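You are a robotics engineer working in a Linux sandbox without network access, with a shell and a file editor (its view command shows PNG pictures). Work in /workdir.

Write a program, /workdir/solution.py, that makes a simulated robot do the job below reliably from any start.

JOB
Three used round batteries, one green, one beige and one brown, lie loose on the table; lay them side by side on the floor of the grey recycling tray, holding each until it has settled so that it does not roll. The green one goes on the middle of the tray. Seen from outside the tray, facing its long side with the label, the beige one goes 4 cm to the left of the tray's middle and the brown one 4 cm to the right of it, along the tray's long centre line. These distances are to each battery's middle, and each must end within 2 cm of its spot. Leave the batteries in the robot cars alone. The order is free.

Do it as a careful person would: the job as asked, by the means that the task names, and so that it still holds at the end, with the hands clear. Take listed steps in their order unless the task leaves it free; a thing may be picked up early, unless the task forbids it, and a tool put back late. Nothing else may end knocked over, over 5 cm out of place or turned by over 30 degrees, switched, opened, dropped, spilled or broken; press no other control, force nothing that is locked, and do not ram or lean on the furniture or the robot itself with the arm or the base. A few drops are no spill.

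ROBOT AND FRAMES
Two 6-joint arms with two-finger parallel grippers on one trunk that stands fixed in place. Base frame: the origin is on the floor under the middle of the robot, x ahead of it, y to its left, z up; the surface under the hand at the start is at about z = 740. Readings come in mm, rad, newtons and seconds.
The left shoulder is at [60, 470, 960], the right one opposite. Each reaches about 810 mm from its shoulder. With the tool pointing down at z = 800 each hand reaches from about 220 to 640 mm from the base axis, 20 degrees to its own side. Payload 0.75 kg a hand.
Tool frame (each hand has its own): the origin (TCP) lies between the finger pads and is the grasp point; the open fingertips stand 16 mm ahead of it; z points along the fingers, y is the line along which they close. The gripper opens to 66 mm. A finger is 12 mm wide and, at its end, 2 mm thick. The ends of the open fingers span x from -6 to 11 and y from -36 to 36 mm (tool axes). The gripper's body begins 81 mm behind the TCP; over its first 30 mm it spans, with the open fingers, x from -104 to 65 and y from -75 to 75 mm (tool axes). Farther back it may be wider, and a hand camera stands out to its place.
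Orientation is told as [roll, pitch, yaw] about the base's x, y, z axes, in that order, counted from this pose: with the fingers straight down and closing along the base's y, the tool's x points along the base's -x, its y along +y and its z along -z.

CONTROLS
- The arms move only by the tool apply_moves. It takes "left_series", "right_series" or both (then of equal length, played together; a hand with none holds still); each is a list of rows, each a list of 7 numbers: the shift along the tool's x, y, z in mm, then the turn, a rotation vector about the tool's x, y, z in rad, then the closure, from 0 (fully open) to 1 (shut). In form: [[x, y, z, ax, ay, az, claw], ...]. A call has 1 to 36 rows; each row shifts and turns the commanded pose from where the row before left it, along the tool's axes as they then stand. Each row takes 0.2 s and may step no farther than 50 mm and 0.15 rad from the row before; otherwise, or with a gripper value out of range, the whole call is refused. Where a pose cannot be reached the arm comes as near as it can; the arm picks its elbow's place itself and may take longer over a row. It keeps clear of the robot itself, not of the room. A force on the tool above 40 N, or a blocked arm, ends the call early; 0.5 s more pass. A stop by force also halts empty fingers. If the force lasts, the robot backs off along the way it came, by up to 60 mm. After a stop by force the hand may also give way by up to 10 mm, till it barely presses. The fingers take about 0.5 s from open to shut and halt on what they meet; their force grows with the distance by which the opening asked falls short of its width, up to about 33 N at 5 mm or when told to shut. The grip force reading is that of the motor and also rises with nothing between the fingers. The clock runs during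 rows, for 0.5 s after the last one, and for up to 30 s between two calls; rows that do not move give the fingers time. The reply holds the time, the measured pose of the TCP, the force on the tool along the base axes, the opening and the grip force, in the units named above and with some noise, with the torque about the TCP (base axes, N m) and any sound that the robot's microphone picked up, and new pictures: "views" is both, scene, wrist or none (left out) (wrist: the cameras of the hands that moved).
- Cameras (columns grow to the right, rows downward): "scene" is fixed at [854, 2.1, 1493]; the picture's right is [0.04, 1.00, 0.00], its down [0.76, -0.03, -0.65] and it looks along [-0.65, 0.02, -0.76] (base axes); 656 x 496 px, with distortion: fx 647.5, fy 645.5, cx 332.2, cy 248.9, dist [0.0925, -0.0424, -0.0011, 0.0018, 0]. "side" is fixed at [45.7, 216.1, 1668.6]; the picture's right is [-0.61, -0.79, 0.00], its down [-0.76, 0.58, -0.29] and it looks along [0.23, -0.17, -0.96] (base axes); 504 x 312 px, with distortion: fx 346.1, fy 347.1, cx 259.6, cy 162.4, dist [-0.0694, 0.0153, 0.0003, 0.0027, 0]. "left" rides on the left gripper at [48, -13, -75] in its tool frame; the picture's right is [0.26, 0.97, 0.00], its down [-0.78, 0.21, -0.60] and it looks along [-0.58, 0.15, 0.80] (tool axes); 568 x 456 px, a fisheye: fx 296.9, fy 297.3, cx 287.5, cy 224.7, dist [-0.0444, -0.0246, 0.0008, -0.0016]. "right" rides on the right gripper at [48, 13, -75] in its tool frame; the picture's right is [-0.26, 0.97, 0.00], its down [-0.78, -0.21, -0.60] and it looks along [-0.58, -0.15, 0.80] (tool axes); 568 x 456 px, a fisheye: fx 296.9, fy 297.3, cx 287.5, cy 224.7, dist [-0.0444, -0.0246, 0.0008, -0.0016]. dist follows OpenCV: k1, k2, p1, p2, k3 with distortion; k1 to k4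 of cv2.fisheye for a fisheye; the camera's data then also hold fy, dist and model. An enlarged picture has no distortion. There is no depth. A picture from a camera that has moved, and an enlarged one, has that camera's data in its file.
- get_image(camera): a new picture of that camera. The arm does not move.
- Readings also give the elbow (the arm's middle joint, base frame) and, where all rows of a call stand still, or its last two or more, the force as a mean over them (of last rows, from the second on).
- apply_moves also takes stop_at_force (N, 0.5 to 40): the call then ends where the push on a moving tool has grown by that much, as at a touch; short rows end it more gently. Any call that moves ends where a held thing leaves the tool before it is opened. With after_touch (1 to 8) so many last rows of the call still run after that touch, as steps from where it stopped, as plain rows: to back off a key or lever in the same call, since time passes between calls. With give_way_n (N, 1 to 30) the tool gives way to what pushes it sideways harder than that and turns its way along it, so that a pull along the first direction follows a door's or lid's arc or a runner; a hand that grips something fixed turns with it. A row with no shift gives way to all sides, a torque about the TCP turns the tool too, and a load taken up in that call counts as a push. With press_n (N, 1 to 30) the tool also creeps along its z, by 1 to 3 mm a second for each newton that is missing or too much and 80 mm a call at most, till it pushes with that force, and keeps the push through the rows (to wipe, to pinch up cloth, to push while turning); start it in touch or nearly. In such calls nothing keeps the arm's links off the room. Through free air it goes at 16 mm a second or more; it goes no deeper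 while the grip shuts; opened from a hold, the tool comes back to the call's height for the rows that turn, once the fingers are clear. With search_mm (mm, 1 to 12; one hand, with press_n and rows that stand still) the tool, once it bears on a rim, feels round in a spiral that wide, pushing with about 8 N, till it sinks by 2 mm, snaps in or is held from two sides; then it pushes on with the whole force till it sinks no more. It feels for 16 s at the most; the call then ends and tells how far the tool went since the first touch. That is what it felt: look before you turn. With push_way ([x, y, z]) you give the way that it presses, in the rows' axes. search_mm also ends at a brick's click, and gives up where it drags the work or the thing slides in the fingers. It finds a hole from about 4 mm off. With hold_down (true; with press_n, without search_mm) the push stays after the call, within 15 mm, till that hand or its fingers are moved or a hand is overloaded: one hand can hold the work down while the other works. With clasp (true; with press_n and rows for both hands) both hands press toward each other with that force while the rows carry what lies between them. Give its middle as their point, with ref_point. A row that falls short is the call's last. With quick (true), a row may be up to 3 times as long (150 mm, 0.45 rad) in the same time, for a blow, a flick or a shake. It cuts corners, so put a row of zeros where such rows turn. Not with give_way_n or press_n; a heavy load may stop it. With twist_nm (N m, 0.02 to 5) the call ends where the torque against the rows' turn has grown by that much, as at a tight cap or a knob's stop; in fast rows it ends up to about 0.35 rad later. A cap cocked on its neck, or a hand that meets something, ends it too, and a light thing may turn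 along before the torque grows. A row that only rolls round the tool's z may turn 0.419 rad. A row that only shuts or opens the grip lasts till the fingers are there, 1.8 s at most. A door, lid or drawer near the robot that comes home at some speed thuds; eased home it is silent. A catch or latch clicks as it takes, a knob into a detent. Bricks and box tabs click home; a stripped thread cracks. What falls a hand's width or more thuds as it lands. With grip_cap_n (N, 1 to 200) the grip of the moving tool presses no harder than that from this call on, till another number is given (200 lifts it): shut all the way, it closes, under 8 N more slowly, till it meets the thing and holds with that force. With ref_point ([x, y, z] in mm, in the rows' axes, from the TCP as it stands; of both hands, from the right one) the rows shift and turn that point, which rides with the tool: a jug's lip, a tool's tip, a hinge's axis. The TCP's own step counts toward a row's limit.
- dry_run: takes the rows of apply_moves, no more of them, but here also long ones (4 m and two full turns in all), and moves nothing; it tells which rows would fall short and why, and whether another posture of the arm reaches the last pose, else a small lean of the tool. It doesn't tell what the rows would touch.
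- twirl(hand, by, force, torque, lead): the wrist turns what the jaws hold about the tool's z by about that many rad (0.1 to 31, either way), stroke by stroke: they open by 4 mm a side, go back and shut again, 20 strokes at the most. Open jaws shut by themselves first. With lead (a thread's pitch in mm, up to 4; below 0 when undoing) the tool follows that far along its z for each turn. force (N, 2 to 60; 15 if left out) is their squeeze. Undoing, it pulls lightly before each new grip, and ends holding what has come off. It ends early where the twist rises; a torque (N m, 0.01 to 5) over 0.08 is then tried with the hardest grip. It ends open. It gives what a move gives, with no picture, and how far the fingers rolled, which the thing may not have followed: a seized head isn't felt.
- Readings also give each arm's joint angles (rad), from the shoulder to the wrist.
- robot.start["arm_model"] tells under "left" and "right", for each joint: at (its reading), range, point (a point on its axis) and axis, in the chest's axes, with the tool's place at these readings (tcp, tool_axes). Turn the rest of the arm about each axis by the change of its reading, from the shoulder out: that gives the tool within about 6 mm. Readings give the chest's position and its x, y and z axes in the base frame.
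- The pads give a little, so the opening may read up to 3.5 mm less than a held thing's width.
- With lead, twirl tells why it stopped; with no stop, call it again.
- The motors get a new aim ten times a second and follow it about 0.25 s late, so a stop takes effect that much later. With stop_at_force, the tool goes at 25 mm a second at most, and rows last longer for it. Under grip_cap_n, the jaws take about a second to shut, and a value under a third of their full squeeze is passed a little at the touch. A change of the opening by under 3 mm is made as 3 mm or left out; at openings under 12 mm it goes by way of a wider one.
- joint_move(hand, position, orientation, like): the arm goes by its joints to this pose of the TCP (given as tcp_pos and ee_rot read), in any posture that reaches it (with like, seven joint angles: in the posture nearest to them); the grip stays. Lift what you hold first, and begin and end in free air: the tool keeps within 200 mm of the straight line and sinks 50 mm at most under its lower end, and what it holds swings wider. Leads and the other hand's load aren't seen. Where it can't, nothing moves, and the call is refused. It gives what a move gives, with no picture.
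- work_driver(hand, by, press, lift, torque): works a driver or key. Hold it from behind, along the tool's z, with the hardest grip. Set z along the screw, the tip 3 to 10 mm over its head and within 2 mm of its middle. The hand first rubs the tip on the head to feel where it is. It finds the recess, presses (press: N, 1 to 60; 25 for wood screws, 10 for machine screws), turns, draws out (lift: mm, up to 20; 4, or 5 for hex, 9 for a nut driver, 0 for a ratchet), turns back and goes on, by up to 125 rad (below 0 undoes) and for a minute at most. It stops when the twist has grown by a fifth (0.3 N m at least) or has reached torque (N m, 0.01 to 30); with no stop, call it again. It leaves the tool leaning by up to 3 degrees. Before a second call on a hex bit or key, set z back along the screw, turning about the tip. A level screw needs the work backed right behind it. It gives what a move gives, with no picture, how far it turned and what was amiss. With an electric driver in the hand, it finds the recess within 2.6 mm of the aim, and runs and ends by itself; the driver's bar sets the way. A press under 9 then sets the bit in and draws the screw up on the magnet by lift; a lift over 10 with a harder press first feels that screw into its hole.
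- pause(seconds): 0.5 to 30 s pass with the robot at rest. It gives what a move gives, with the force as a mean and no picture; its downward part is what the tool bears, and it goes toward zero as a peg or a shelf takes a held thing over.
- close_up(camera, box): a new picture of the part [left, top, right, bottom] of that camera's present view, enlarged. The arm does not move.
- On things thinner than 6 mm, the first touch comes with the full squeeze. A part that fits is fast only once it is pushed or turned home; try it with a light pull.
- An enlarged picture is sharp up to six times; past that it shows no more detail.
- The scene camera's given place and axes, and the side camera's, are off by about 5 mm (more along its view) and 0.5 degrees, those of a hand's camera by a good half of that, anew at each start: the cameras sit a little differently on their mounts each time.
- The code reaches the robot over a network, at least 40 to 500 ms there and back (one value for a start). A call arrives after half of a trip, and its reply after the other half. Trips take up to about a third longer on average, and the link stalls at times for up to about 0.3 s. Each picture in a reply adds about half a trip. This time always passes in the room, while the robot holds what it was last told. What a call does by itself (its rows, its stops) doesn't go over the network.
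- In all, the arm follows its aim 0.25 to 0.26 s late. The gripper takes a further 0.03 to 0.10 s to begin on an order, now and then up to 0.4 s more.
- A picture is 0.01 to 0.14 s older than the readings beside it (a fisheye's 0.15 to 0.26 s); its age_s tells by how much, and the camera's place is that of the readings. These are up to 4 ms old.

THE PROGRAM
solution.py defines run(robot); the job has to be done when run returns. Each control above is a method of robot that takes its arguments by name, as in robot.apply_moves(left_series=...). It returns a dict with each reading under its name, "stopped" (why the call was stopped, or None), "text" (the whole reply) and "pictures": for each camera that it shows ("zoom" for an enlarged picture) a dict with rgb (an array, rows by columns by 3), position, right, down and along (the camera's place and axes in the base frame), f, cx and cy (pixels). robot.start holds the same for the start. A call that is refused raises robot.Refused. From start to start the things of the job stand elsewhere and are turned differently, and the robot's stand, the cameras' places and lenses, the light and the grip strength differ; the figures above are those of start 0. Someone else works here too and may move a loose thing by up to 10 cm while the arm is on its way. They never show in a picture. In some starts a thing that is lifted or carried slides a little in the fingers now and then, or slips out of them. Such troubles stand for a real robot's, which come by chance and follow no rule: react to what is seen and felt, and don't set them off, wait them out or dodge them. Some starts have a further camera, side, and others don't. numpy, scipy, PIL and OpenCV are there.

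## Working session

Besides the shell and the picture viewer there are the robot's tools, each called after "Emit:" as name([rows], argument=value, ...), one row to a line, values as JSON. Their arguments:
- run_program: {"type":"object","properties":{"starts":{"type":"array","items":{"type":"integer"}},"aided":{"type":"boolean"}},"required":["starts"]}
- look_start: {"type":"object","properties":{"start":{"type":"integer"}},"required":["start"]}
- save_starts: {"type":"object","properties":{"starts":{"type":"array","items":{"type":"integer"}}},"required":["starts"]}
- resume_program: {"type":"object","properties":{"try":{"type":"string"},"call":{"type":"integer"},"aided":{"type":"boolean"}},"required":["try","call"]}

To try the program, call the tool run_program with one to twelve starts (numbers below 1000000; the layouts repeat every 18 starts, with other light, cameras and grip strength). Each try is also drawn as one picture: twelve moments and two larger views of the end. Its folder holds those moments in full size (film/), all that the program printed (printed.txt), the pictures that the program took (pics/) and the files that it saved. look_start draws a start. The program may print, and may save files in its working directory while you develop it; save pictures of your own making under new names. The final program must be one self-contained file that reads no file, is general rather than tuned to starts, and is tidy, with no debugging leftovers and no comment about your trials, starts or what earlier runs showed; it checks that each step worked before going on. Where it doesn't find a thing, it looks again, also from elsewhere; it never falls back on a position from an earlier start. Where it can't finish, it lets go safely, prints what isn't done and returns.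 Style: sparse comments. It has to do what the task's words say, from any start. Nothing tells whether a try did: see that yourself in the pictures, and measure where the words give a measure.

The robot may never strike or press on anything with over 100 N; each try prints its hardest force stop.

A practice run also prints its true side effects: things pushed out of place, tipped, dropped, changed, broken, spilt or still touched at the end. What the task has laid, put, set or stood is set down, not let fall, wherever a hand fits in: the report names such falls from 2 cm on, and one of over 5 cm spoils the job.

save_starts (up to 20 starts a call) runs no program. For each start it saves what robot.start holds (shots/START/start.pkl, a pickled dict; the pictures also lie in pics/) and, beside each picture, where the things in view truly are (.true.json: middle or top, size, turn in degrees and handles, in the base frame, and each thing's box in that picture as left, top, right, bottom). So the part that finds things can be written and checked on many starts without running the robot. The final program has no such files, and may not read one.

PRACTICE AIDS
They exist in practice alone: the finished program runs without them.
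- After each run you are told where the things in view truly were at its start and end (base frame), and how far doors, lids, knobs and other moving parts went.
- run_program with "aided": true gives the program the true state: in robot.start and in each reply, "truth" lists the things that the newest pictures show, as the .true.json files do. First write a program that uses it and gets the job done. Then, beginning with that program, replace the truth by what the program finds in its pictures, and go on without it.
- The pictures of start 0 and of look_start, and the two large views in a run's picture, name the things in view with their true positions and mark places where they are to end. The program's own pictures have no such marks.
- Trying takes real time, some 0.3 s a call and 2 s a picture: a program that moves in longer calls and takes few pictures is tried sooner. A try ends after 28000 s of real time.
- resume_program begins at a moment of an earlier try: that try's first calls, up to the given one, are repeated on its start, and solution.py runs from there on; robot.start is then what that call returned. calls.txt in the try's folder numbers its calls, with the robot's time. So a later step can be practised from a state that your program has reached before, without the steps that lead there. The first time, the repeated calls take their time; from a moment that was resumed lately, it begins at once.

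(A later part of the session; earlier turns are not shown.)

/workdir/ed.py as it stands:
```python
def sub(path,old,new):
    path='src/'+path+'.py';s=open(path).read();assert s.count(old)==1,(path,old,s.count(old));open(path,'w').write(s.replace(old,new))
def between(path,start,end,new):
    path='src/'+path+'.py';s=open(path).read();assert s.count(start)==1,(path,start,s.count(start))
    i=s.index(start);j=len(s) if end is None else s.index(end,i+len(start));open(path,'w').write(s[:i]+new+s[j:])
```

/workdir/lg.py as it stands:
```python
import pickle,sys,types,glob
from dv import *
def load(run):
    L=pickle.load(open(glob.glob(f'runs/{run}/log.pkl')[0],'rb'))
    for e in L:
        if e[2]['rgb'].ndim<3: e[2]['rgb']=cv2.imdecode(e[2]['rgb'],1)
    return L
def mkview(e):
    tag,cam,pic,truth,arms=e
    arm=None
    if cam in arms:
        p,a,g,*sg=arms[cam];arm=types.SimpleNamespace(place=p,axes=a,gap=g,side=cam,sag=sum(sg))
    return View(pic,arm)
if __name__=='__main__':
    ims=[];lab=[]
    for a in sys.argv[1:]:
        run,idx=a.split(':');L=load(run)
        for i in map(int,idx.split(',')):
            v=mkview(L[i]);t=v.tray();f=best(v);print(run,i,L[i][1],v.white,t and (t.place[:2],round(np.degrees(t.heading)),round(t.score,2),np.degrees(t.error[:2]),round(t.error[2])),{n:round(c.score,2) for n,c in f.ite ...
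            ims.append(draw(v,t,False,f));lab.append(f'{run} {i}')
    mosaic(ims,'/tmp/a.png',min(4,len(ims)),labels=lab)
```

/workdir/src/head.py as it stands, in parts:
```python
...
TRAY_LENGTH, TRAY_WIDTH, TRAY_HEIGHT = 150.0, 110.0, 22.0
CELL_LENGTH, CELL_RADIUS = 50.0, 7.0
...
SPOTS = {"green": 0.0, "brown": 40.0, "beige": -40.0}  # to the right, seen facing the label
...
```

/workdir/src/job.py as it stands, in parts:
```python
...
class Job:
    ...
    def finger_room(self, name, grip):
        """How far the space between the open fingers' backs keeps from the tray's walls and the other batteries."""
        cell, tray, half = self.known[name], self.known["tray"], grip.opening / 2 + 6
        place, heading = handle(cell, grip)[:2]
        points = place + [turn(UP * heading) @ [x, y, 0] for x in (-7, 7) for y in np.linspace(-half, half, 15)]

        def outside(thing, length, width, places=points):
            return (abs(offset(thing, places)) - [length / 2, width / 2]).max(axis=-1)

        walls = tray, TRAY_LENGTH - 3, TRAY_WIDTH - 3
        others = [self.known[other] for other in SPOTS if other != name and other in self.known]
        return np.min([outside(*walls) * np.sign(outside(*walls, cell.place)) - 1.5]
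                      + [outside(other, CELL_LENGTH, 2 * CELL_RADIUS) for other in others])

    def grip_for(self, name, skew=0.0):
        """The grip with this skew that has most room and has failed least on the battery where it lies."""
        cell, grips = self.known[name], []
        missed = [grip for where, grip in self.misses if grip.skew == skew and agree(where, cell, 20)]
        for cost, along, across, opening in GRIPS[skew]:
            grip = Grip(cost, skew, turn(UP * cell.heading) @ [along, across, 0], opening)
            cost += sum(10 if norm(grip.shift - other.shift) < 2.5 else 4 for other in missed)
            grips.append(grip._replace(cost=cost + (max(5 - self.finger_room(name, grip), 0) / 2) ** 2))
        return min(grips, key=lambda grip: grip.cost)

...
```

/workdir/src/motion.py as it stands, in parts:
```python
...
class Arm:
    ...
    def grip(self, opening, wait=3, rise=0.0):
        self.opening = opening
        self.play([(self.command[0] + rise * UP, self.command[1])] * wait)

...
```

```bash
cd /workdir && export OMP_NUM_THREADS=1 OPENBLAS_NUM_THREADS=1; awk -F'[][]' '($2>=151 && $2<=207) || ($2>=412 && $2<=492)' runs/027_start222/debug.txt | cut -c1-200 | grep -v survey | awk 'NR%1==0' | cut -c1-190; python lg.py 027_start222:29,31,32,72,81,90
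```

```text
[151]   TEXT stopped in row 7 (left hand): the held thing left the tool; the commanded pose is now the measured one
[151] PRINT Setback: the left arm was stopped: stopped in row 7 (left hand): the held thing left the tool; the commanded pose is now the measured one
[158] PLAN ('brown', 'left', 2.4, -15, array([-15. ,  -2.9]), -90, array([-14.2,   4.9]), -109, None, 0.0, array([0., 0.]), 34, 0.0)
[165]   #21 at [441.7  15.4 819.9] err [-0.5 -0.3 -2.5] gap 66 sag 0.0 {'brown': '[439.5  15.2] 95d s0.87 off[ 0.  -2.2]'} {'beige'}
[165]   #22 at [441.7  15.4 819.9] err [-0.5 -0.3 -2.5] gap 66 sag 0.0 {'brown': '[439.4  15.5] 94d s0.86 off[-0.3 -2.3]'} {'beige'}
[169]   #23 at [439.5  15.4 776.8] err [ 0.1 -0.1 -2.2] gap 34 sag 0.0 {'brown': '[352.5  26.9] -169d s0.96 off[-83.1  28.3]'} {'beige'}
[169]   #24 at [439.5  15.4 776.8] err [ 0.1 -0.1 -2.2] gap 34 sag 0.0 {'brown': '[352.8  27.1] -169d s0.96 off[-82.8  28.3]'} {'beige'}
[178]   #25 tray [337.3 137.4] 162d s0.83 [-1.2 -0.6 -0.4]
[178]   #25 at [353.1  28.3 822.5] err [ 0.3  1.2 -1.5] gap 34 sag 0.0 {'green': '[373.  -87.5] 95d s0.78 off[117.   10.6]', 'brown': '[363.3  38.6] -170d s0.96 off[11.8  8.5]', 'beige': '[3
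[178]   #26 at [353.1  28.3 822.5] err [ 0.3  1.2 -1.5] gap 34 sag 0.0 {'green': '[372.6 -84.2] 94d s0.72 off[113.6  10.9]', 'brown': '[362.   40.1] -171d s0.97 off[10.8 10.3]', 'beige': '[3
[178]   #27 at [353.1  28.3 822.5] err [ 0.3  1.2 -1.5] gap 34 sag 0.0 {'green': '[372.5 -84.3] 95d s0.71 off[113.8  10.2]', 'brown': '[362.1  40.2] -171d s0.97 off[10.8 10.3]', 'beige': '[3
[185]   #28 at [361.3  41.3 775.6] err [-0.7  1.1 -3.4] gap 34 sag 0.0 {'green': '[371.5 -84.7] 93d s0.56 off[126.3   2.8]', 'brown': '[360.7  35. ] -170d s0.98 off[-1.6 -6.1]', 'beige': '[3
[185]   #29 at [361.3  41.3 775.6] err [-0.7  1.1 -3.4] gap 34 sag 0.0 {'green': '[371.6 -84.8] 94d s0.59 off[126.5   2.5]', 'brown': '[360.7  35. ] -170d s0.98 off[-1.6 -6.1]', 'beige': '[3
[188]   #30 at [360.1  33.6 777.3] err [-0.6 -1.3 -1.7] gap 34 sag 0.0 {'green': '[371.  -85.5] 94d s0.59 off[119.5   3.3]', 'brown': '[360.2  35.1] -171d s0.98 off[0.4 1.5]', 'beige': '[373
[188]   #31 at [360.1  33.6 777.3] err [-0.6 -1.3 -1.7] gap 34 sag 0.0 {'green': '[371.  -85.7] 94d s0.60 off[119.8   2.7]', 'brown': '[360.2  35.1] -171d s0.96 off[0.3 1.4]', 'beige': '[373
[188]   GRIP 0.0 [0. 0.] 34 0.0 room 11.9
[196]   touch [360.1  33.3 760.1] gap 33.1 5 72.7/7 72.1/9 71.4/10 70.1/11 69.1/11
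[204]   eased [361.2  31.7 760.8] 6 69.2/-3 69.5/-4 69.8/-4
[204]   #32 at [361.2  31.7 760.8] err [0. 0. 0.] gap 34 sag 11.5 {'brown': '[364.4  36.5] -171d s0.52 off[3.9 4.3]'} {'beige'}
[206]   shut [361.3  31.5 761.2] gap 0.0
[207] PRINT Setback: the fingers did not close on the brown battery
[412] PLAN ('brown', 'left', 6.1, 0, array([ 0., -0.]), 9, array([ 0., -0.]), -109, None, 0.0, array([ 0.5, -3. ]), 28, 6.0)
[420]   #66 tray [344.4 135.8] 165d s0.78 [-1.  -2.3 -1. ]
[420]   #66 at [365.8  33.4 822.5] err [ 1.  -0.1 -1.5] gap 66 sag 0.0 {'green': '[344.6 140.1] 72d s0.79 off[-94.7 -53.5]', 'brown': '[364.5  35.1] -170d s0.98 off[-1.   1.9]'} {'beige', 'g
[420]   #67 tray [344.3 136.5] 165d s0.78 [-0.8 -2.4 -0.8]
[420]   #67 at [365.8  33.4 822.5] err [ 1.  -0.1 -1.5] gap 66 sag 0.0 {'green': '[344.5 140.6] 72d s0.78 off[-95.4 -53.3]', 'brown': '[364.4  35.2] -170d s0.98 off[-1.1  2. ]'} {'beige', 'g
[428]   #68 at [374.5  40.9 776.6] err [-1.2  0.6 -2.4] gap 28 sag 0.0 {'green': '[340.9 143.4] 73d s0.66 off[-88.4 -61.8]', 'brown': '[358.7  32.1] -168d s0.82 off[-17.2  -5.5]'} {'beige', 
[428]   #69 at [374.5  40.9 776.6] err [-1.2  0.6 -2.4] gap 28 sag 0.0 {'green': '[341.  143.3] 73d s0.67 off[-88.2 -61.9]', 'brown': '[358.6  32. ] -168d s0.79 off[-17.4  -5.5]'} {'beige', 
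[431]   #70 at [368.1  38.1 774.9] err [-1.8  1.  -4.1] gap 28 sag 0.0 {'green': '[341.8 144.2] 73d s0.55 off[-93.5 -56.7]', 'brown': '[358.2  32.5] -168d s0.75 off[-10.9  -3.5]'} {'beige', 
[431]   #71 at [368.1  38.1 774.9] err [-1.8  1.  -4.1] gap 28 sag 0.0 {'green': '[341.7 144.2] 73d s0.56 off[-93.6 -56.4]', 'brown': '[358.5  32.6] -168d s0.77 off[-10.6  -3.4]'} {'beige', 
[431]   GRIP 0.0 [11.3  5.1] 28 6.0 room 12.7
[438]   touch [369.2  36.7 760.5] gap 27.6 4 71.8/6 71.3/8 70.3/8 69.5/11
[443]   eased [370.1  36.7 761.1] 4 69.4/-1 69.7/-2 70.1/-2
[443]   #72 at [370.1  36.7 761.1] err [0. 0. 0.] gap 28 sag 12.0 {'green': '[339.8 129.9] 73d s0.67 off[-80.4 -55.9]', 'brown': '[353.8  29.3] -169d s0.57 off[-17.4  -4. ]'} {'beige', 'gree
[445]   shut [370.   36.6 761.3] gap 0.0
[447] PRINT Setback: the fingers did not close on the brown battery
[454] PLAN ('brown', 'left', 10.1, 0, array([ 0., -0.]), 11, array([ 0., -0.]), -105, None, 0.0, array([12.4, -0.6]), 28, 10.0)
[462]   #75 tray [344. 134.] 165d s0.77 [-1.5 -2.  -0.9]
[462]   #75 at [365.6  28.6 821.8] err [-0.5 -0.2 -2.2] gap 66 sag 0.0 {'green': '[344.2 139.7] 72d s0.79 off[-99.2 -54.4]', 'brown': '[363.5  34.3] -170d s0.97 off[-1.1  6.1]'} {'beige', 'g
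[462]   #76 tray [344.  134.1] 165d s0.77 [-1.5 -2.1 -0.9]
[462]   #76 at [365.6  28.6 821.8] err [-0.5 -0.2 -2.2] gap 66 sag 0.0 {'green': '[344.1 139.8] 72d s0.78 off[-99.6 -54.1]', 'brown': '[363.5  34.3] -170d s0.97 off[-1.  6.]'} {'beige', 'gre
[470]   #77 at [374.5  34.7 775.4] err [-1.4  1.2 -3.6] gap 28 sag 0.0 {'green': '[341.4 145.4] 73d s0.65 off[-96.7 -63.4]', 'brown': '[360.   32.1] -171d s0.97 off[-14.7  -0.2]'} {'beige', 
[470]   #78 at [374.5  34.7 775.4] err [-1.4  1.2 -3.6] gap 28 sag 0.0 {'green': '[341.6 145.9] 73d s0.67 off[-97.3 -63.2]', 'brown': '[359.8  32. ] -171d s0.98 off[-14.9  -0.3]'} {'beige', 
[473]   #79 at [372.5  30.2 779.7] err [ 0.4 -1.   0.7] gap 28 sag 0.0 {'green': '[341.4 145.9] 73d s0.67 off[-101.7  -63.3]', 'brown': '[359.7  32.4] -170d s0.97 off[-12.3   4.3]'} {'beige'
[473]   #80 at [372.5  30.2 779.7] err [ 0.4 -1.   0.7] gap 28 sag 0.0 {'green': '[341.3 145.6] 73d s0.67 off[-101.5  -63.2]', 'brown': '[359.4  32.4] -171d s0.96 off[-12.6   4.2]'} {'beige'
[473]   GRIP 0.0 [12.3 -0.8] 28 10.0 room 15.4
[480]   touch [371.   33.5 756.9] gap 27.8 4 68.9/4 66.6/5 66.1/6 65.9/8
[488]   eased [371.8  33.2 757.6] 7 66.1/-3 66.2/-5 66.6/-5
[488]   #81 at [371.8  33.2 757.6] err [0. 0. 0.] gap 28 sag 8.5 {'green': '[340.5 135.6] 74d s0.86 off[-89.3 -59. ]', 'brown': '[355.9  29.2] -171d s0.85 off[-16.4  -1.3]'} {'beige', 'green
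[490]   shut [372.5  32.2 759.5] gap 0.0
[492] PRINT Setback: the fingers did not close on the brown battery
027_start222 29 left [223.6 191.7 167.4] None {'green': np.float64(0.59), 'brown': np.float64(0.98), 'beige': np.float64(0.68)}
027_start222 31 left [216.8 186.  162.2] None {'green': np.float64(0.6), 'brown': np.float64(0.96), 'beige': np.float64(0.71)}
027_start222 32 left [197.6 169.4 147.6] None {'brown': np.float64(0.52)}
027_start222 72 left [221.4 189.5 165.3] (array([322.6, 155.3]), 73, np.float64(0.77), array([ 4.3, -1.7]), 7) {'green': np.float64(0.67), 'brown': np.float64(0.57)}
027_start222 81 left [192.6 164.6 143.4] (array([327.9, 155.7]), 73, np.float64(0.8), array([ 3. , -1.1]), 8) {'green': np.float64(0.86), 'brown': np.float64(0.85)}
027_start222 90 left [202.6 173.6 151.5] None {'brown': np.float64(0.66)}
```

View /tmp/a.png

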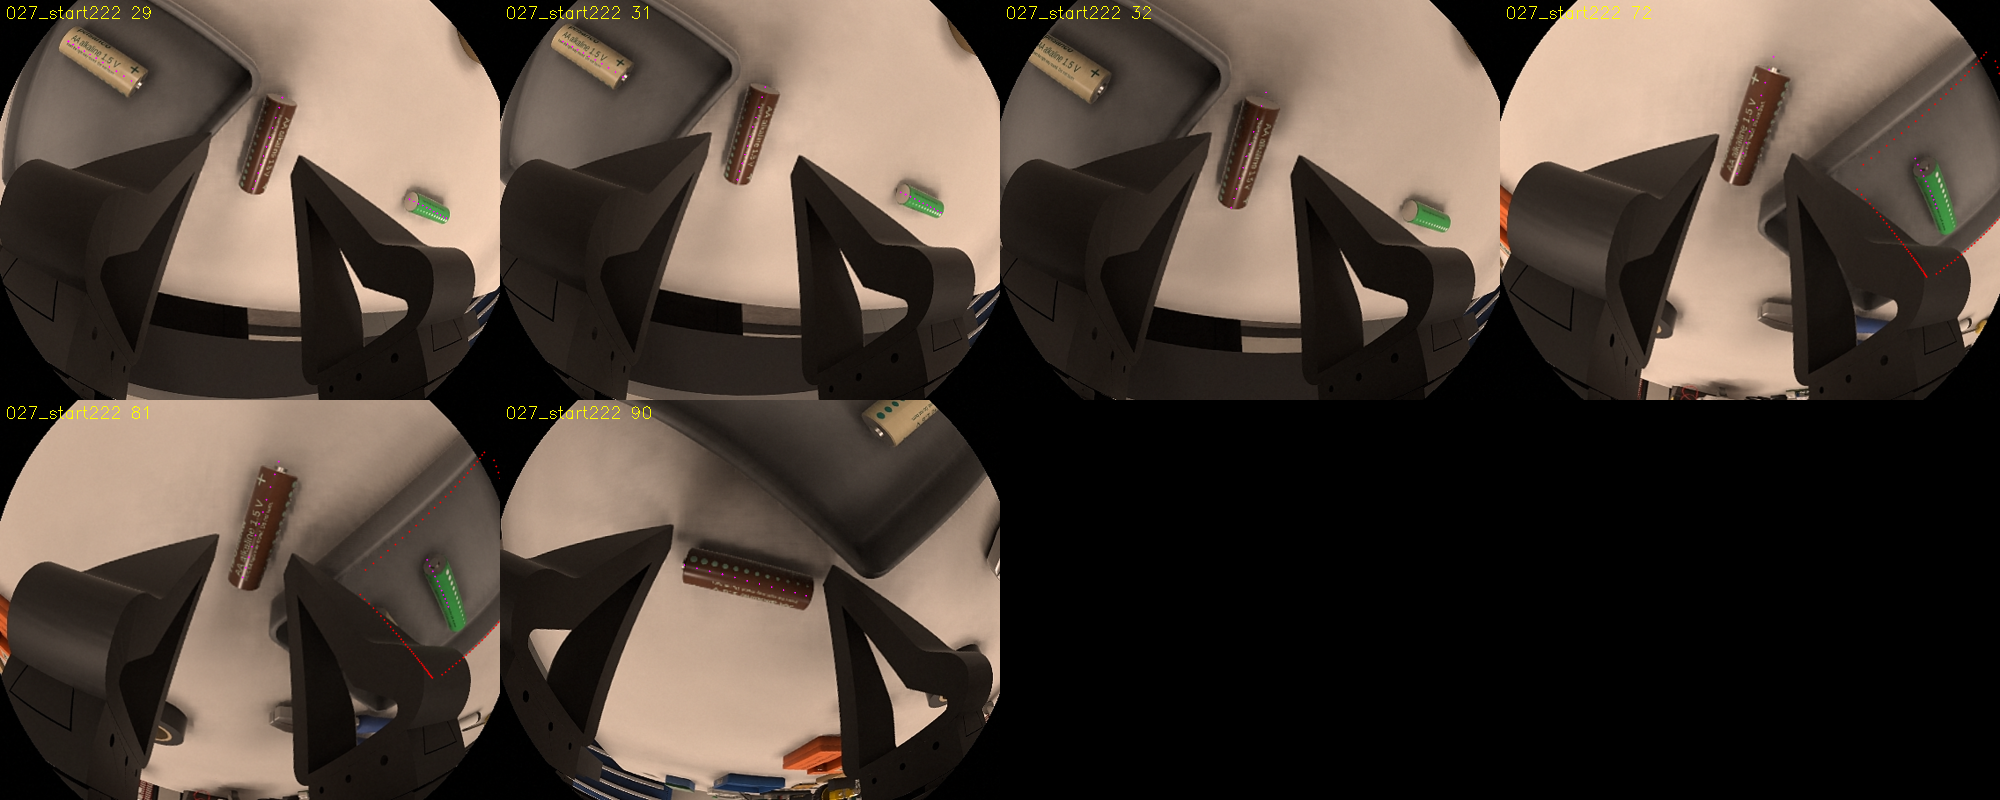

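```bash
cd /workdir && python - <<'EOF'
from ed import *
between('job','''        walls = tray, TRAY_LENGTH - 3''','''    def grip_for''','''        if outside(tray, TRAY_LENGTH, TRAY_WIDTH, cell.place) < 0:
            walls = -outside(tray, TRAY_LENGTH - 6, TRAY_WIDTH - 6)
        else:
            walls = outside(tray, TRAY_LENGTH + 10, TRAY_WIDTH + 10)
        others = [self.known[other] for other in SPOTS if other != name and other in self.known]
        return np.min([walls] + [outside(other, CELL_LENGTH, 2 * CELL_RADIUS) for other in others])

''')
sub('job','''            grips.append(grip._replace(cost=cost + (max(5 - self.finger_room(name, grip), 0) / 2) ** 2))
''','''            room = min(self.finger_room(name, grip), 20)
            grips.append(grip._replace(cost=cost + (max(5 - room, 0) / 2) ** 2 + (20 - room) / 20))
''')
EOF
sh build.sh; sed -n '/def finger_room/,/def plan_relay/p' src/job.py
```

```text
    def finger_room(self, name, grip):
        """How far the space between the open fingers' backs keeps from the tray's walls and the other batteries."""
        cell, tray, half = self.known[name], self.known["tray"], grip.opening / 2 + 6
        place, heading = handle(cell, grip)[:2]
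        points = place + [turn(UP * heading) @ [x, y, 0] for x in (-7, 7) for y in np.linspace(-half, half, 15)]

        def outside(thing, length, width, places=points):
            return (abs(offset(thing, places)) - [length / 2, width / 2]).max(axis=-1)

        if outside(tray, TRAY_LENGTH, TRAY_WIDTH, cell.place) < 0:
            walls = -outside(tray, TRAY_LENGTH - 6, TRAY_WIDTH - 6)
        else:
            walls = outside(tray, TRAY_LENGTH + 10, TRAY_WIDTH + 10)
        others = [self.known[other] for other in SPOTS if other != name and other in self.known]
        return np.min([walls] + [outside(other, CELL_LENGTH, 2 * CELL_RADIUS) for other in others])

    def grip_for(self, name, skew=0.0):
        """The grip with this skew that has most room and has failed least on the battery where it lies."""
        cell, grips = self.known[name], []
        missed = [grip for where, grip in self.misses if grip.skew == skew and agree(where, cell, 20)]
        for cost, along, across, opening in GRIPS[skew]:
            grip = Grip(cost, skew, turn(UP * cell.heading) @ [along, across, 0], opening)
            cost += sum(10 if norm(grip.shift - other.shift) < 2.5 else 4 for other in missed)
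            room = min(self.finger_room(name, grip), 20)
            grips.append(grip._replace(cost=cost + (max(5 - room, 0) / 2) ** 2 + (20 - room) / 20))
        return min(grips, key=lambda grip: grip.cost)

    def plan_relay(self, name, onward):
```

Emit:
run_program(starts=[222,224,225,226,227,228,229,230])

```text
start 222: the program ran to its end; ended at 482 s after 342 calls; force stops 0; side effects: none; picture: runs/028_start222/film.png
truly, at the start (base frame, mm): rechargeable battery middle [354.0, -103.0, 747.0], turned -90.0 degrees; grey recycling tray floor top [342.0, 121.0, 742.0], turned 157.0 degrees; alkaline battery middle [301.0, 325.0, 747.0], turned -90.0 degrees; alkaline battery middle [447.0, 0.0, 747.0], turned -90.0 degrees; pliers middle [477.0, 170.0, 748.0], turned -98.0 degrees; grey recycling tray middle [342.0, 121.0, 751.0], turned 157.0 degrees; marker pen middle [480.0, 350.0, 749.0], turned -70.0 degrees; empty tape core middle [485.0, -65.0, 749.0], turned -90.0 degrees; insulating tape middle [540.0, 0.0, 749.0], turned -90.0 degrees; tester plunger middle [525.0, -133.0, 759.0], slid to -0.0 (shut 0.0, open 8.0); cross screwdriver middle [475.0, 520.0, 755.0], turned -78.0 degrees; battery tester middle [525.0, -175.0, 753.0], turned -90.0 degrees; computer power plug middle [701.0, 312.0, 744.0], turned -54.0 degrees; distance sensor middle [743.0, 151.0, 792.0], turned -92.0 degrees
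truly, at the end (base frame, mm): rechargeable battery middle [344.0, 128.0, 751.0], turned 67.0 degrees; grey recycling tray floor top [343.0, 120.0, 742.0], turned 157.0 degrees; alkaline battery middle [382.0, 115.0, 751.0], turned -113.0 degrees; alkaline battery middle [306.0, 139.0, 751.0], turned -113.0 degrees; marker pen middle [480.0, 350.0, 749.0], turned -70.0 degrees; cross screwdriver middle [475.0, 520.0, 755.0], turned -78.0 degrees; blue battery tray middle [505.0, -450.0, 751.0], turned -90.0 degrees; sponge middle [385.0, -640.0, 756.0]; pliers middle [477.0, 170.0, 748.0], turned -98.0 degrees; sprung charger contact middle [499.0, -687.0, 760.0], slid to -0.0 (shut 0.0, open 3.0); grey recycling tray middle [343.0, 120.0, 751.0], turned 157.0 degrees; test wheel middle [655.0, -376.0, 790.0], turned to -0.0 degrees (shut 0.0, open 360.0); kitchen scale middle [360.0, 740.0, 749.0], turned -90.0 degrees; battery tester middle [525.0, -175.0, 753.0], turned -90.0 degrees; charger lid middle [524.0, -705.0, 772.0], turned to -0.0 degrees (shut 0.0, open 105.0); battery charger middle [520.0, -705.0, 754.0], turned -90.0 degrees
truly, parts that move: tester plunger slides from 0 (shut) to 8 (open) mm: -0 at the start, -0 to -0 on the way, -0 at the end; kitchen scale tare button slides from 0 (shut) to 2 (open) mm: -0 at the start, -0 to -0 on the way, -0 at the end; test wheel turns from 0 (shut) to 360 (open) degrees: -0 at the start, -0 to -0 on the way, -0 at the end; charger lid turns from 0 (shut) to 105 (open) degrees: -0 at the start, -0 to -0 on the way, -0 at the end; drive wheel turns from 0 (shut) to 360 (open) degrees: -0 at the start, -0 to -0 on the way, -0 at the end; sprung charger contact slides from 0 (shut) to 3 (open) mm: -0 at the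 start, -0 to -0 on the way, -0 at the end
Setback: the left arm was stopped: stopped in row 7 (left hand): the held thing left the tool; the commanded pose is now the measured one
Setback: the left arm was stopped: stopped in row 7 (left hand): the held thing left the tool; the commanded pose is now the measured one
Setback: the fingers did not close on the brown battery
The green battery lies on its spot.
The brown battery lies on its spot.
The beige battery lies on its spot.

start 224: the program ran to its end; ended at 427 s after 277 calls; force stops 0; side effects: none; picture: runs/028_start224/film.png
truly, at the start (base frame, mm): rechargeable battery middle [265.0, -183.0, 747.0], turned -90.0 degrees; grey recycling tray floor top [341.0, 168.0, 742.0], turned 5.0 degrees; alkaline battery middle [241.0, 239.0, 747.0], turned -90.0 degrees; alkaline battery middle [345.0, -107.0, 747.0], turned -90.0 degrees; marker pen middle [480.0, 349.0, 749.0], turned -70.0 degrees; cross screwdriver middle [475.0, 519.0, 755.0], turned -78.0 degrees; pliers middle [477.0, 169.0, 748.0], turned -98.0 degrees; computer power plug middle [701.0, 312.0, 744.0], turned -54.0 degrees; grey recycling tray middle [341.0, 168.0, 751.0], turned 5.0 degrees; jumper wire middle [746.0, 361.0, 774.0]; jumper wire middle [752.0, 373.0, 781.0]; jumper wire middle [771.0, 327.0, 810.0]; jumper wire middle [786.0, 345.0, 802.0]; jumper wire middle [793.0, 356.0, 812.0]; empty tape core middle [485.0, -66.0, 749.0], turned -90.0 degrees; jumper wire middle [791.0, 298.0, 800.0]
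truly, at the end (base frame, mm): rechargeable battery middle [342.0, 169.0, 751.0], turned -85.0 degrees; grey recycling tray floor top [342.0, 167.0, 742.0], turned 5.0 degrees; alkaline battery middle [303.0, 166.0, 751.0], turned -86.0 degrees; alkaline battery middle [383.0, 173.0, 751.0], turned -86.0 degrees; cross screwdriver middle [475.0, 519.0, 755.0], turned -78.0 degrees; marker pen middle [480.0, 349.0, 749.0], turned -70.0 degrees; blue battery tray middle [505.0, -450.0, 751.0], turned -90.0 degrees; sponge middle [385.0, -640.0, 756.0]; grey recycling tray middle [342.0, 167.0, 751.0], turned 5.0 degrees; pliers middle [477.0, 169.0, 748.0], turned -98.0 degrees; sprung charger contact middle [499.0, -687.0, 760.0], slid to -0.0 (shut 0.0, open 3.0); test wheel middle [655.0, -376.0, 790.0], turned to -0.0 degrees (shut 0.0, open 360.0); kitchen scale middle [360.0, 740.0, 749.0], turned -90.0 degrees; battery tester middle [525.0, -176.0, 753.0], turned -90.0 degrees; charger lid middle [524.0, -705.0, 772.0], turned to -0.0 degrees (shut 0.0, open 105.0); battery charger middle [520.0, -705.0, 754.0], turned -90.0 degrees
truly, parts that move: kitchen scale tare button slides from 0 (shut) to 2 (open) mm: -0 at the start, -0 to -0 on the way, -0 at the end; tester plunger slides from 0 (shut) to 8 (open) mm: -0 at the start, -0 to -0 on the way, -0 at the end; test wheel turns from 0 (shut) to 360 (open) degrees: -0 at the start, -0 to -0 on the way, -0 at the end; charger lid turns from 0 (shut) to 105 (open) degrees: -0 at the start, -0 to -0 on the way, -0 at the end; drive wheel turns from 0 (shut) to 360 (open) degrees: -0 at the start, -0 to -0 on the way, -0 at the end; sprung charger contact slides from 0 (shut) to 3 (open) mm: -0 at the start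, -0 to -0 on the way, -0 at the end
The green battery lies on its spot.
The brown battery lies on its spot.
The beige battery lies on its spot.

start 225: the program ran to its end; ended at 547 s after 302 calls; force stops 0; side effects: none; picture: runs/028_start225/film.png
truly, at the start (base frame, mm): rechargeable battery middle [439.0, -106.0, 747.0], turned -90.0 degrees; grey recycling tray floor top [349.0, 135.0, 742.0], turned 104.0 degrees; alkaline battery middle [286.0, 272.0, 747.0], turned -90.0 degrees; alkaline battery middle [361.0, -154.0, 747.0], turned -90.0 degrees; empty tape core middle [483.0, -105.0, 749.0], turned -90.0 degrees; marker pen middle [478.0, 310.0, 749.0], turned -70.0 degrees; grey recycling tray middle [349.0, 135.0, 751.0], turned 104.0 degrees; insulating tape middle [538.0, -40.0, 749.0], turned -90.0 degrees; pliers middle [475.0, 130.0, 748.0], turned -98.0 degrees; tester plunger middle [523.0, -173.0, 759.0], slid to -0.0 (shut 0.0, open 8.0); battery tester middle [523.0, -215.0, 753.0], turned -90.0 degrees; cross screwdriver middle [473.0, 480.0, 755.0], turned -78.0 degrees
truly, at the end (base frame, mm): rechargeable battery middle [346.0, 134.0, 751.0], turned 14.0 degrees; grey recycling tray floor top [350.0, 134.0, 742.0], turned 104.0 degrees; alkaline battery middle [359.0, 98.0, 751.0], turned 14.0 degrees; alkaline battery middle [337.0, 176.0, 751.0], turned 16.0 degrees; cross screwdriver middle [473.0, 480.0, 755.0], turned -78.0 degrees; sponge middle [435.0, -590.0, 756.0]; marker pen middle [478.0, 310.0, 749.0], turned -70.0 degrees; blue battery tray middle [555.0, -400.0, 751.0], turned -90.0 degrees; battery tester middle [523.0, -215.0, 753.0], turned -90.0 degrees; grey recycling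 tray middle [350.0, 134.0, 751.0], turned 104.0 degrees; kitchen scale tare button middle [324.0, 735.0, 759.0], slid to -0.0 (shut 0.0, open 2.0); sprung charger contact middle [549.0, -637.0, 760.0], slid to -0.0 (shut 0.0, open 3.0); tester plunger middle [523.0, -173.0, 759.0], slid to -0.0 (shut 0.0, open 8.0); pliers middle [475.0, 130.0, 748.0], turned -98.0 degrees; charger lid middle [574.0, -655.0, 772.0], turned to -0.0 degrees (shut 0.0, open 105.0); battery charger middle [570.0, -655.0, 754.0], turned -90.0 degrees
truly, parts that move: tester plunger slides from 0 (shut) to 8 (open) mm: -0 at the start, -0 to -0 on the way, -0 at the end; kitchen scale tare button slides from 0 (shut) to 2 (open) mm: -0 at the start, -0 to -0 on the way, -0 at the end; test wheel turns from 0 (shut) to 360 (open) degrees: -0 at the start, -0 to -0 on the way, -0 at the end; charger lid turns from 0 (shut) to 105 (open) degrees: -0 at the start, -0 to -0 on the way, -0 at the end; drive wheel turns from 0 (shut) to 360 (open) degrees: -0 at the start, -0 to -0 on the way, -0 at the end; sprung charger contact slides from 0 (shut) to 3 (open) mm: -0 at the start, -0 to -0 on the way, -0 at the end
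Setback: the fingers did not close on the green battery
The green battery lies on its spot.
The brown battery lies on its spot.
The beige battery lies on its spot.

start 226: the program ran to its end; ended at 270 s after 178 calls; force stops 0; side effects: none; picture: runs/028_start226/film.png
truly, at the start (base frame, mm): rechargeable battery middle [298.0, -141.0, 747.0], turned -90.0 degrees; grey recycling tray floor top [272.0, 65.0, 742.0], turned -177.0 degrees; alkaline battery middle [319.0, 337.0, 747.0], turned -90.0 degrees; alkaline battery middle [251.0, -70.0, 747.0], turned -90.0 degrees; marker pen middle [416.0, 310.0, 749.0], turned -70.0 degrees; empty tape core middle [421.0, -105.0, 749.0], turned -90.0 degrees; cross screwdriver middle [411.0, 480.0, 755.0], turned -78.0 degrees; tester plunger middle [461.0, -173.0, 759.0], slid to -0.0 (shut 0.0, open 8.0); insulating tape middle [476.0, -40.0, 749.0], turned -90.0 degrees; grey recycling tray middle [272.0, 65.0, 751.0], turned -177.0 degrees; battery tester middle [461.0, -215.0, 753.0], turned -90.0 degrees; pliers middle [413.0, 130.0, 748.0], turned -98.0 degrees; computer power plug middle [701.0, 362.0, 744.0], turned -54.0 degrees; jumper wire middle [771.0, 377.0, 810.0]; jumper wire middle [752.0, 423.0, 781.0]; distance sensor middle [743.0, 201.0, 792.0], turned -92.0 degrees
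truly, at the end (base frame, mm): rechargeable battery middle [271.0, 65.0, 751.0], turned -87.0 degrees; grey recycling tray floor top [272.0, 65.0, 742.0], turned -177.0 degrees; alkaline battery middle [316.0, 63.0, 751.0], turned -87.0 degrees; alkaline battery middle [238.0, 60.0, 751.0], turned -87.0 degrees; cross screwdriver middle [411.0, 480.0, 755.0], turned -78.0 degrees; marker pen middle [416.0, 310.0, 749.0], turned -70.0 degrees; sponge middle [385.0, -590.0, 756.0]; blue battery tray middle [505.0, -400.0, 751.0], turned -90.0 degrees; battery tester middle [461.0, -215.0, 753.0], turned -90.0 degrees; sprung charger contact middle [499.0, -637.0, 760.0], slid to -0.0 (shut 0.0, open 3.0); charger lid middle [524.0, -655.0, 772.0], turned to -0.0 degrees (shut 0.0, open 105.0); tester plunger middle [461.0, -173.0, 759.0], slid to -0.0 (shut 0.0, open 8.0); battery charger middle [520.0, -655.0, 754.0], turned -90.0 degrees; pliers middle [413.0, 130.0, 748.0], turned -98.0 degrees; iron cord middle [633.0, -525.0, 748.0]; test wheel middle [655.0, -326.0, 790.0], turned to -0.0 degrees (shut 0.0, open 360.0)
truly, parts that move: tester plunger slides from 0 (shut) to 8 (open) mm: -0 at the start, -0 to -0 on the way, -0 at the end; kitchen scale tare button slides from 0 (shut) to 2 (open) mm: -0 at the start, -0 to -0 on the way, -0 at the end; charger lid turns from 0 (shut) to 105 (open) degrees: -0 at the start, -0 to -0 on the way, -0 at the end; test wheel turns from 0 (shut) to 360 (open) degrees: -0 at the start, -0 to -0 on the way, -0 at the end; sprung charger contact slides from 0 (shut) to 3 (open) mm: -0 at the start, -0 to -0 on the way, -0 at the end
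The green battery lies on its spot.
The brown battery lies on its spot.
The beige battery lies on its spot.

start 227: the program ran to its end; ended at 450 s after 297 calls; force stops 0; side effects: none; picture: runs/028_start227/film.png
truly, at the start (base frame, mm): rechargeable battery middle [371.0, -68.0, 747.0], turned -90.0 degrees; grey recycling tray floor top [419.0, 99.0, 742.0], turned 133.0 degrees; alkaline battery middle [414.0, 382.0, 747.0], turned -90.0 degrees; alkaline battery middle [523.0, -76.0, 747.0], turned -90.0 degrees; grey recycling tray middle [419.0, 99.0, 751.0], turned 133.0 degrees; marker pen middle [565.0, 260.0, 749.0], turned -70.0 degrees; pliers middle [562.0, 80.0, 748.0], turned -98.0 degrees; cross screwdriver middle [560.0, 430.0, 755.0], turned -78.0 degrees; empty tape core middle [570.0, -155.0, 749.0], turned -90.0 degrees; insulating tape middle [625.0, -90.0, 749.0], turned -90.0 degrees; tester plunger middle [610.0, -223.0, 759.0], slid to -0.0 (shut 0.0, open 8.0); computer power plug middle [751.0, 312.0, 744.0], turned -54.0 degrees; battery tester middle [610.0, -265.0, 753.0], turned -90.0 degrees; distance sensor middle [793.0, 151.0, 792.0], turned -92.0 degrees; jumper wire middle [821.0, 326.0, 810.0]; jumper wire middle [802.0, 373.0, 781.0]
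truly, at the end (base frame, mm): rechargeable battery middle [424.0, 97.0, 751.0], turned -137.0 degrees; grey recycling tray floor top [422.0, 96.0, 742.0], turned 133.0 degrees; alkaline battery middle [454.0, 70.0, 751.0], turned 43.0 degrees; alkaline battery middle [398.0, 126.0, 751.0], turned 44.0 degrees; cross screwdriver middle [560.0, 430.0, 755.0], turned -78.0 degrees; sponge middle [435.0, -640.0, 756.0]; blue battery tray middle [555.0, -450.0, 751.0], turned -90.0 degrees; kitchen scale tare button middle [324.0, 685.0, 759.0], slid to -0.0 (shut 0.0, open 2.0); marker pen middle [565.0, 260.0, 749.0], turned -70.0 degrees; kitchen scale middle [410.0, 740.0, 749.0], turned -90.0 degrees; battery tester middle [610.0, -265.0, 753.0], turned -90.0 degrees; sprung charger contact middle [549.0, -687.0, 760.0], slid to -0.0 (shut 0.0, open 3.0); grey recycling tray middle [422.0, 96.0, 751.0], turned 133.0 degrees; tester plunger middle [610.0, -223.0, 759.0], slid to -0.0 (shut 0.0, open 8.0); charger lid middle [574.0, -705.0, 772.0], turned to -0.0 degrees (shut 0.0, open 105.0); test wheel middle [705.0, -376.0, 790.0], turned to -0.0 degrees (shut 0.0, open 360.0)
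truly, parts that move: tester plunger slides from 0 (shut) to 8 (open) mm: -0 at the start, -0 to -0 on the way, -0 at the end; kitchen scale tare button slides from 0 (shut) to 2 (open) mm: -0 at the start, -0 to -0 on the way, -0 at the end; charger lid turns from 0 (shut) to 105 (open) degrees: -0 at the start, -0 to -0 on the way, -0 at the end; drive wheel turns from 0 (shut) to 360 (open) degrees: -0 at the start, -0 to -0 on the way, -0 at the end; test wheel turns from 0 (shut) to 360 (open) degrees: -0 at the start, -0 to -0 on the way, -0 at the end; sprung charger contact slides from 0 (shut) to 3 (open) mm: -0 at the start, -0 to -0 on the way, -0 at the end
Setback: the left arm was stopped: stopped in row 7 (left hand): the held thing left the tool; the commanded pose is now the measured one
The green battery lies on its spot.
The brown battery lies on its spot.
The beige battery lies on its spot.

start 228: the program ran to its end; ended at 260 s after 175 calls; force stops 0; side effects: none; picture: runs/028_start228/film.png
truly, at the start (base frame, mm): rechargeable battery middle [363.0, -131.0, 747.0], turned -90.0 degrees; grey recycling tray floor top [326.0, 72.0, 742.0], turned -6.0 degrees; alkaline battery middle [411.0, 192.0, 747.0], turned -90.0 degrees; alkaline battery middle [361.0, -213.0, 747.0], turned -90.0 degrees; pliers middle [469.0, 80.0, 748.0], turned -98.0 degrees; grey recycling tray middle [326.0, 72.0, 751.0], turned -6.0 degrees; marker pen middle [472.0, 260.0, 749.0], turned -70.0 degrees; empty tape core middle [477.0, -155.0, 749.0], turned -90.0 degrees; tester plunger middle [517.0, -223.0, 759.0], slid to -0.0 (shut 0.0, open 8.0); insulating tape middle [532.0, -90.0, 749.0], turned -90.0 degrees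; cross screwdriver middle [467.0, 430.0, 755.0], turned -78.0 degrees; battery tester middle [517.0, -265.0, 753.0], turned -90.0 degrees; distance sensor middle [793.0, 151.0, 792.0], turned -92.0 degrees; computer power plug middle [751.0, 312.0, 744.0], turned -54.0 degrees
truly, at the end (base frame, mm): rechargeable battery middle [320.0, 77.0, 751.0], turned -95.0 degrees; grey recycling tray floor top [324.0, 73.0, 742.0], turned -6.0 degrees; alkaline battery middle [286.0, 81.0, 751.0], turned -96.0 degrees; alkaline battery middle [360.0, 72.0, 751.0], turned -98.0 degrees; cross screwdriver middle [467.0, 430.0, 755.0], turned -78.0 degrees; sponge middle [435.0, -640.0, 756.0]; blue battery tray middle [555.0, -450.0, 751.0], turned -90.0 degrees; marker pen middle [472.0, 260.0, 749.0], turned -70.0 degrees; battery tester middle [517.0, -265.0, 753.0], turned -90.0 degrees; kitchen scale tare button middle [324.0, 685.0, 759.0], slid to -0.0 (shut 0.0, open 2.0); tester plunger middle [517.0, -223.0, 759.0], slid to -0.0 (shut 0.0, open 8.0); empty tape core middle [477.0, -155.0, 749.0], turned -90.0 degrees; sprung charger contact middle [549.0, -687.0, 760.0], slid to -0.0 (shut 0.0, open 3.0); kitchen scale middle [410.0, 740.0, 749.0], turned -90.0 degrees; charger lid middle [574.0, -705.0, 772.0], turned to -0.0 degrees (shut 0.0, open 105.0); test wheel middle [705.0, -376.0, 790.0], turned to -0.0 degrees (shut 0.0, open 360.0)
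truly, parts that move: tester plunger slides from 0 (shut) to 8 (open) mm: -0 at the start, -0 to -0 on the way, -0 at the end; kitchen scale tare button slides from 0 (shut) to 2 (open) mm: -0 at the start, -0 to -0 on the way, -0 at the end; charger lid turns from 0 (shut) to 105 (open) degrees: -0 at the start, -0 to -0 on the way, -0 at the end; test wheel turns from 0 (shut) to 360 (open) degrees: -0 at the start, -0 to -0 on the way, -0 at the end; drive wheel turns from 0 (shut) to 360 (open) degrees: -0 at the start, -0 to -0 on the way, -0 at the end; sprung charger contact slides from 0 (shut) to 3 (open) mm: -0 at the start, -0 to -0 on the way, -0 at the end
The green battery lies on its spot.
The brown battery lies on its spot.
The beige battery lies on its spot.

start 229: the program ran to its end; ended at 238 s after 155 calls; force stops 0; side effects: none; picture: runs/028_start229/film.png
truly, at the start (base frame, mm): rechargeable battery middle [435.0, -147.0, 747.0], turned -90.0 degrees; grey recycling tray floor top [385.0, 73.0, 742.0], turned 129.0 degrees; alkaline battery middle [342.0, 268.0, 747.0], turned -90.0 degrees; alkaline battery middle [511.0, -20.0, 747.0], turned -90.0 degrees; empty tape core middle [587.0, -105.0, 749.0], turned -90.0 degrees; grey recycling tray middle [385.0, 73.0, 751.0], turned 129.0 degrees; tester plunger middle [627.0, -173.0, 759.0], slid to -0.0 (shut 0.0, open 8.0); battery tester middle [627.0, -215.0, 753.0], turned -90.0 degrees; insulating tape middle [642.0, -40.0, 749.0], turned -90.0 degrees; pliers middle [579.0, 130.0, 748.0], turned -98.0 degrees; marker pen middle [582.0, 310.0, 749.0], turned -70.0 degrees; blue battery tray middle [555.0, -400.0, 751.0], turned -90.0 degrees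; test wheel middle [705.0, -326.0, 790.0], turned to -0.0 degrees (shut 0.0, open 360.0); motor test rig middle [725.0, -300.0, 770.0], turned -90.0 degrees; drive wheel middle [781.0, -89.0, 773.0], turned to -0.0 degrees (shut 0.0, open 360.0); jumper wire middle [800.0, -50.0, 809.0]
truly, at the end (base frame, mm): rechargeable battery middle [383.0, 70.0, 751.0], turned -141.0 degrees; grey recycling tray floor top [386.0, 73.0, 742.0], turned 129.0 degrees; alkaline battery middle [408.0, 47.0, 751.0], turned 37.0 degrees; alkaline battery middle [357.0, 104.0, 751.0], turned -140.0 degrees; sponge middle [435.0, -590.0, 756.0]; blue battery tray middle [555.0, -400.0, 751.0], turned -90.0 degrees; cross screwdriver middle [577.0, 480.0, 755.0], turned -78.0 degrees; marker pen middle [582.0, 310.0, 749.0], turned -70.0 degrees; sprung charger contact middle [549.0, -637.0, 760.0], slid to -0.0 (shut 0.0, open 3.0); kitchen scale tare button middle [324.0, 735.0, 759.0], slid to -0.0 (shut 0.0, open 2.0); charger lid middle [574.0, -655.0, 772.0], turned to -0.0 degrees (shut 0.0, open 105.0); battery charger middle [570.0, -655.0, 754.0], turned -90.0 degrees; iron cord middle [683.0, -525.0, 748.0]; grey recycling tray middle [386.0, 73.0, 751.0], turned 129.0 degrees; battery tester middle [627.0, -215.0, 753.0], turned -90.0 degrees; test wheel middle [705.0, -326.0, 790.0], turned to -0.0 degrees (shut 0.0, open 360.0)
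truly, parts that move: tester plunger slides from 0 (shut) to 8 (open) mm: -0 at the start, -0 to -0 on the way, -0 at the end; test wheel turns from 0 (shut) to 360 (open) degrees: -0 at the start, -0 to -0 on the way, -0 at the end; drive wheel turns from 0 (shut) to 360 (open) degrees: -0 at the start, -0 to -0 on the way, -0 at the end; kitchen scale tare button slides from 0 (shut) to 2 (open) mm: -0 at the start, -0 to -0 on the way, -0 at the end; charger lid turns from 0 (shut) to 105 (open) degrees: -0 at the start, -0 to -0 on the way, -0 at the end; sprung charger contact slides from 0 (shut) to 3 (open) mm: -0 at the start, -0 to -0 on the way, -0 at the end
The green battery lies on its spot.
The brown battery lies on its spot.
The beige battery lies on its spot.

start 230: the program ran to its end; ended at 331 s after 220 calls; force stops 0; side effects: none; picture: runs/028_start230/film.png
truly, at the start (base frame, mm): rechargeable battery middle [304.0, -241.0, 747.0], turned -90.0 degrees; grey recycling tray floor top [318.0, -59.0, 742.0], turned 127.0 degrees; alkaline battery middle [412.0, 126.0, 747.0], turned -90.0 degrees; alkaline battery middle [376.0, -328.0, 747.0], turned -90.0 degrees; empty tape core middle [485.0, -255.0, 749.0], turned -90.0 degrees; tester plunger middle [525.0, -323.0, 759.0], slid to -0.0 (shut 0.0, open 8.0); battery tester middle [525.0, -365.0, 753.0], turned -90.0 degrees; insulating tape middle [540.0, -190.0, 749.0], turned -90.0 degrees; grey recycling tray middle [318.0, -59.0, 751.0], turned 127.0 degrees; blue battery tray middle [505.0, -500.0, 751.0], turned -90.0 degrees; test wheel middle [655.0, -426.0, 790.0], turned to -0.0 degrees (shut 0.0, open 360.0); pliers middle [477.0, -20.0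, 748.0], turned -98.0 degrees; motor test rig middle [675.0, -400.0, 770.0], turned -90.0 degrees; drive wheel middle [731.0, -189.0, 773.0], turned to -0.0 degrees (shut 0.0, open 360.0); marker pen middle [480.0, 160.0, 749.0], turned -70.0 degrees; jumper wire middle [771.0, -175.0, 861.0]
truly, at the end (base frame, mm): rechargeable battery middle [322.0, -62.0, 751.0], turned -143.0 degrees; grey recycling tray floor top [319.0, -58.0, 742.0], turned 127.0 degrees; alkaline battery middle [349.0, -90.0, 751.0], turned -143.0 degrees; alkaline battery middle [294.0, -28.0, 751.0], turned -143.0 degrees; cross screwdriver middle [475.0, 330.0, 755.0], turned -78.0 degrees; blue battery tray middle [505.0, -500.0, 751.0], turned -90.0 degrees; battery tester middle [525.0, -365.0, 753.0], turned -90.0 degrees; tester plunger middle [525.0, -323.0, 759.0], slid to -0.0 (shut 0.0, open 8.0); empty tape core middle [485.0, -255.0, 749.0], turned -90.0 degrees; sponge middle [385.0, -690.0, 756.0]; kitchen scale middle [360.0, 690.0, 749.0], turned -90.0 degrees; test wheel middle [655.0, -426.0, 790.0], turned to -0.0 degrees (shut 0.0, open 360.0); marker pen middle [480.0, 160.0, 749.0], turned -70.0 degrees; insulating tape middle [540.0, -190.0, 749.0], turned -90.0 degrees; motor test rig middle [675.0, -400.0, 770.0], turned -90.0 degrees; sprung charger contact middle [499.0, -737.0, 760.0], slid to -0.0 (shut 0.0, open 3.0)
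truly, parts that move: tester plunger slides from 0 (shut) to 8 (open) mm: -0 at the start, -0 to -0 on the way, -0 at the end; test wheel turns from 0 (shut) to 360 (open) degrees: -0 at the start, -0 to -0 on the way, -0 at the end; drive wheel turns from 0 (shut) to 360 (open) degrees: -0 at the start, -0 to -0 on the way, -0 at the end; kitchen scale tare button slides from 0 (shut) to 2 (open) mm: -0 at the start, -0 to -0 on the way, -0 at the end; sprung charger contact slides from 0 (shut) to 3 (open) mm: -0 at the start, -0 to -0 on the way, -0 at the end
The green battery lies on its spot.
The brown battery lies on its spot.
The beige battery lies on its spot.
```

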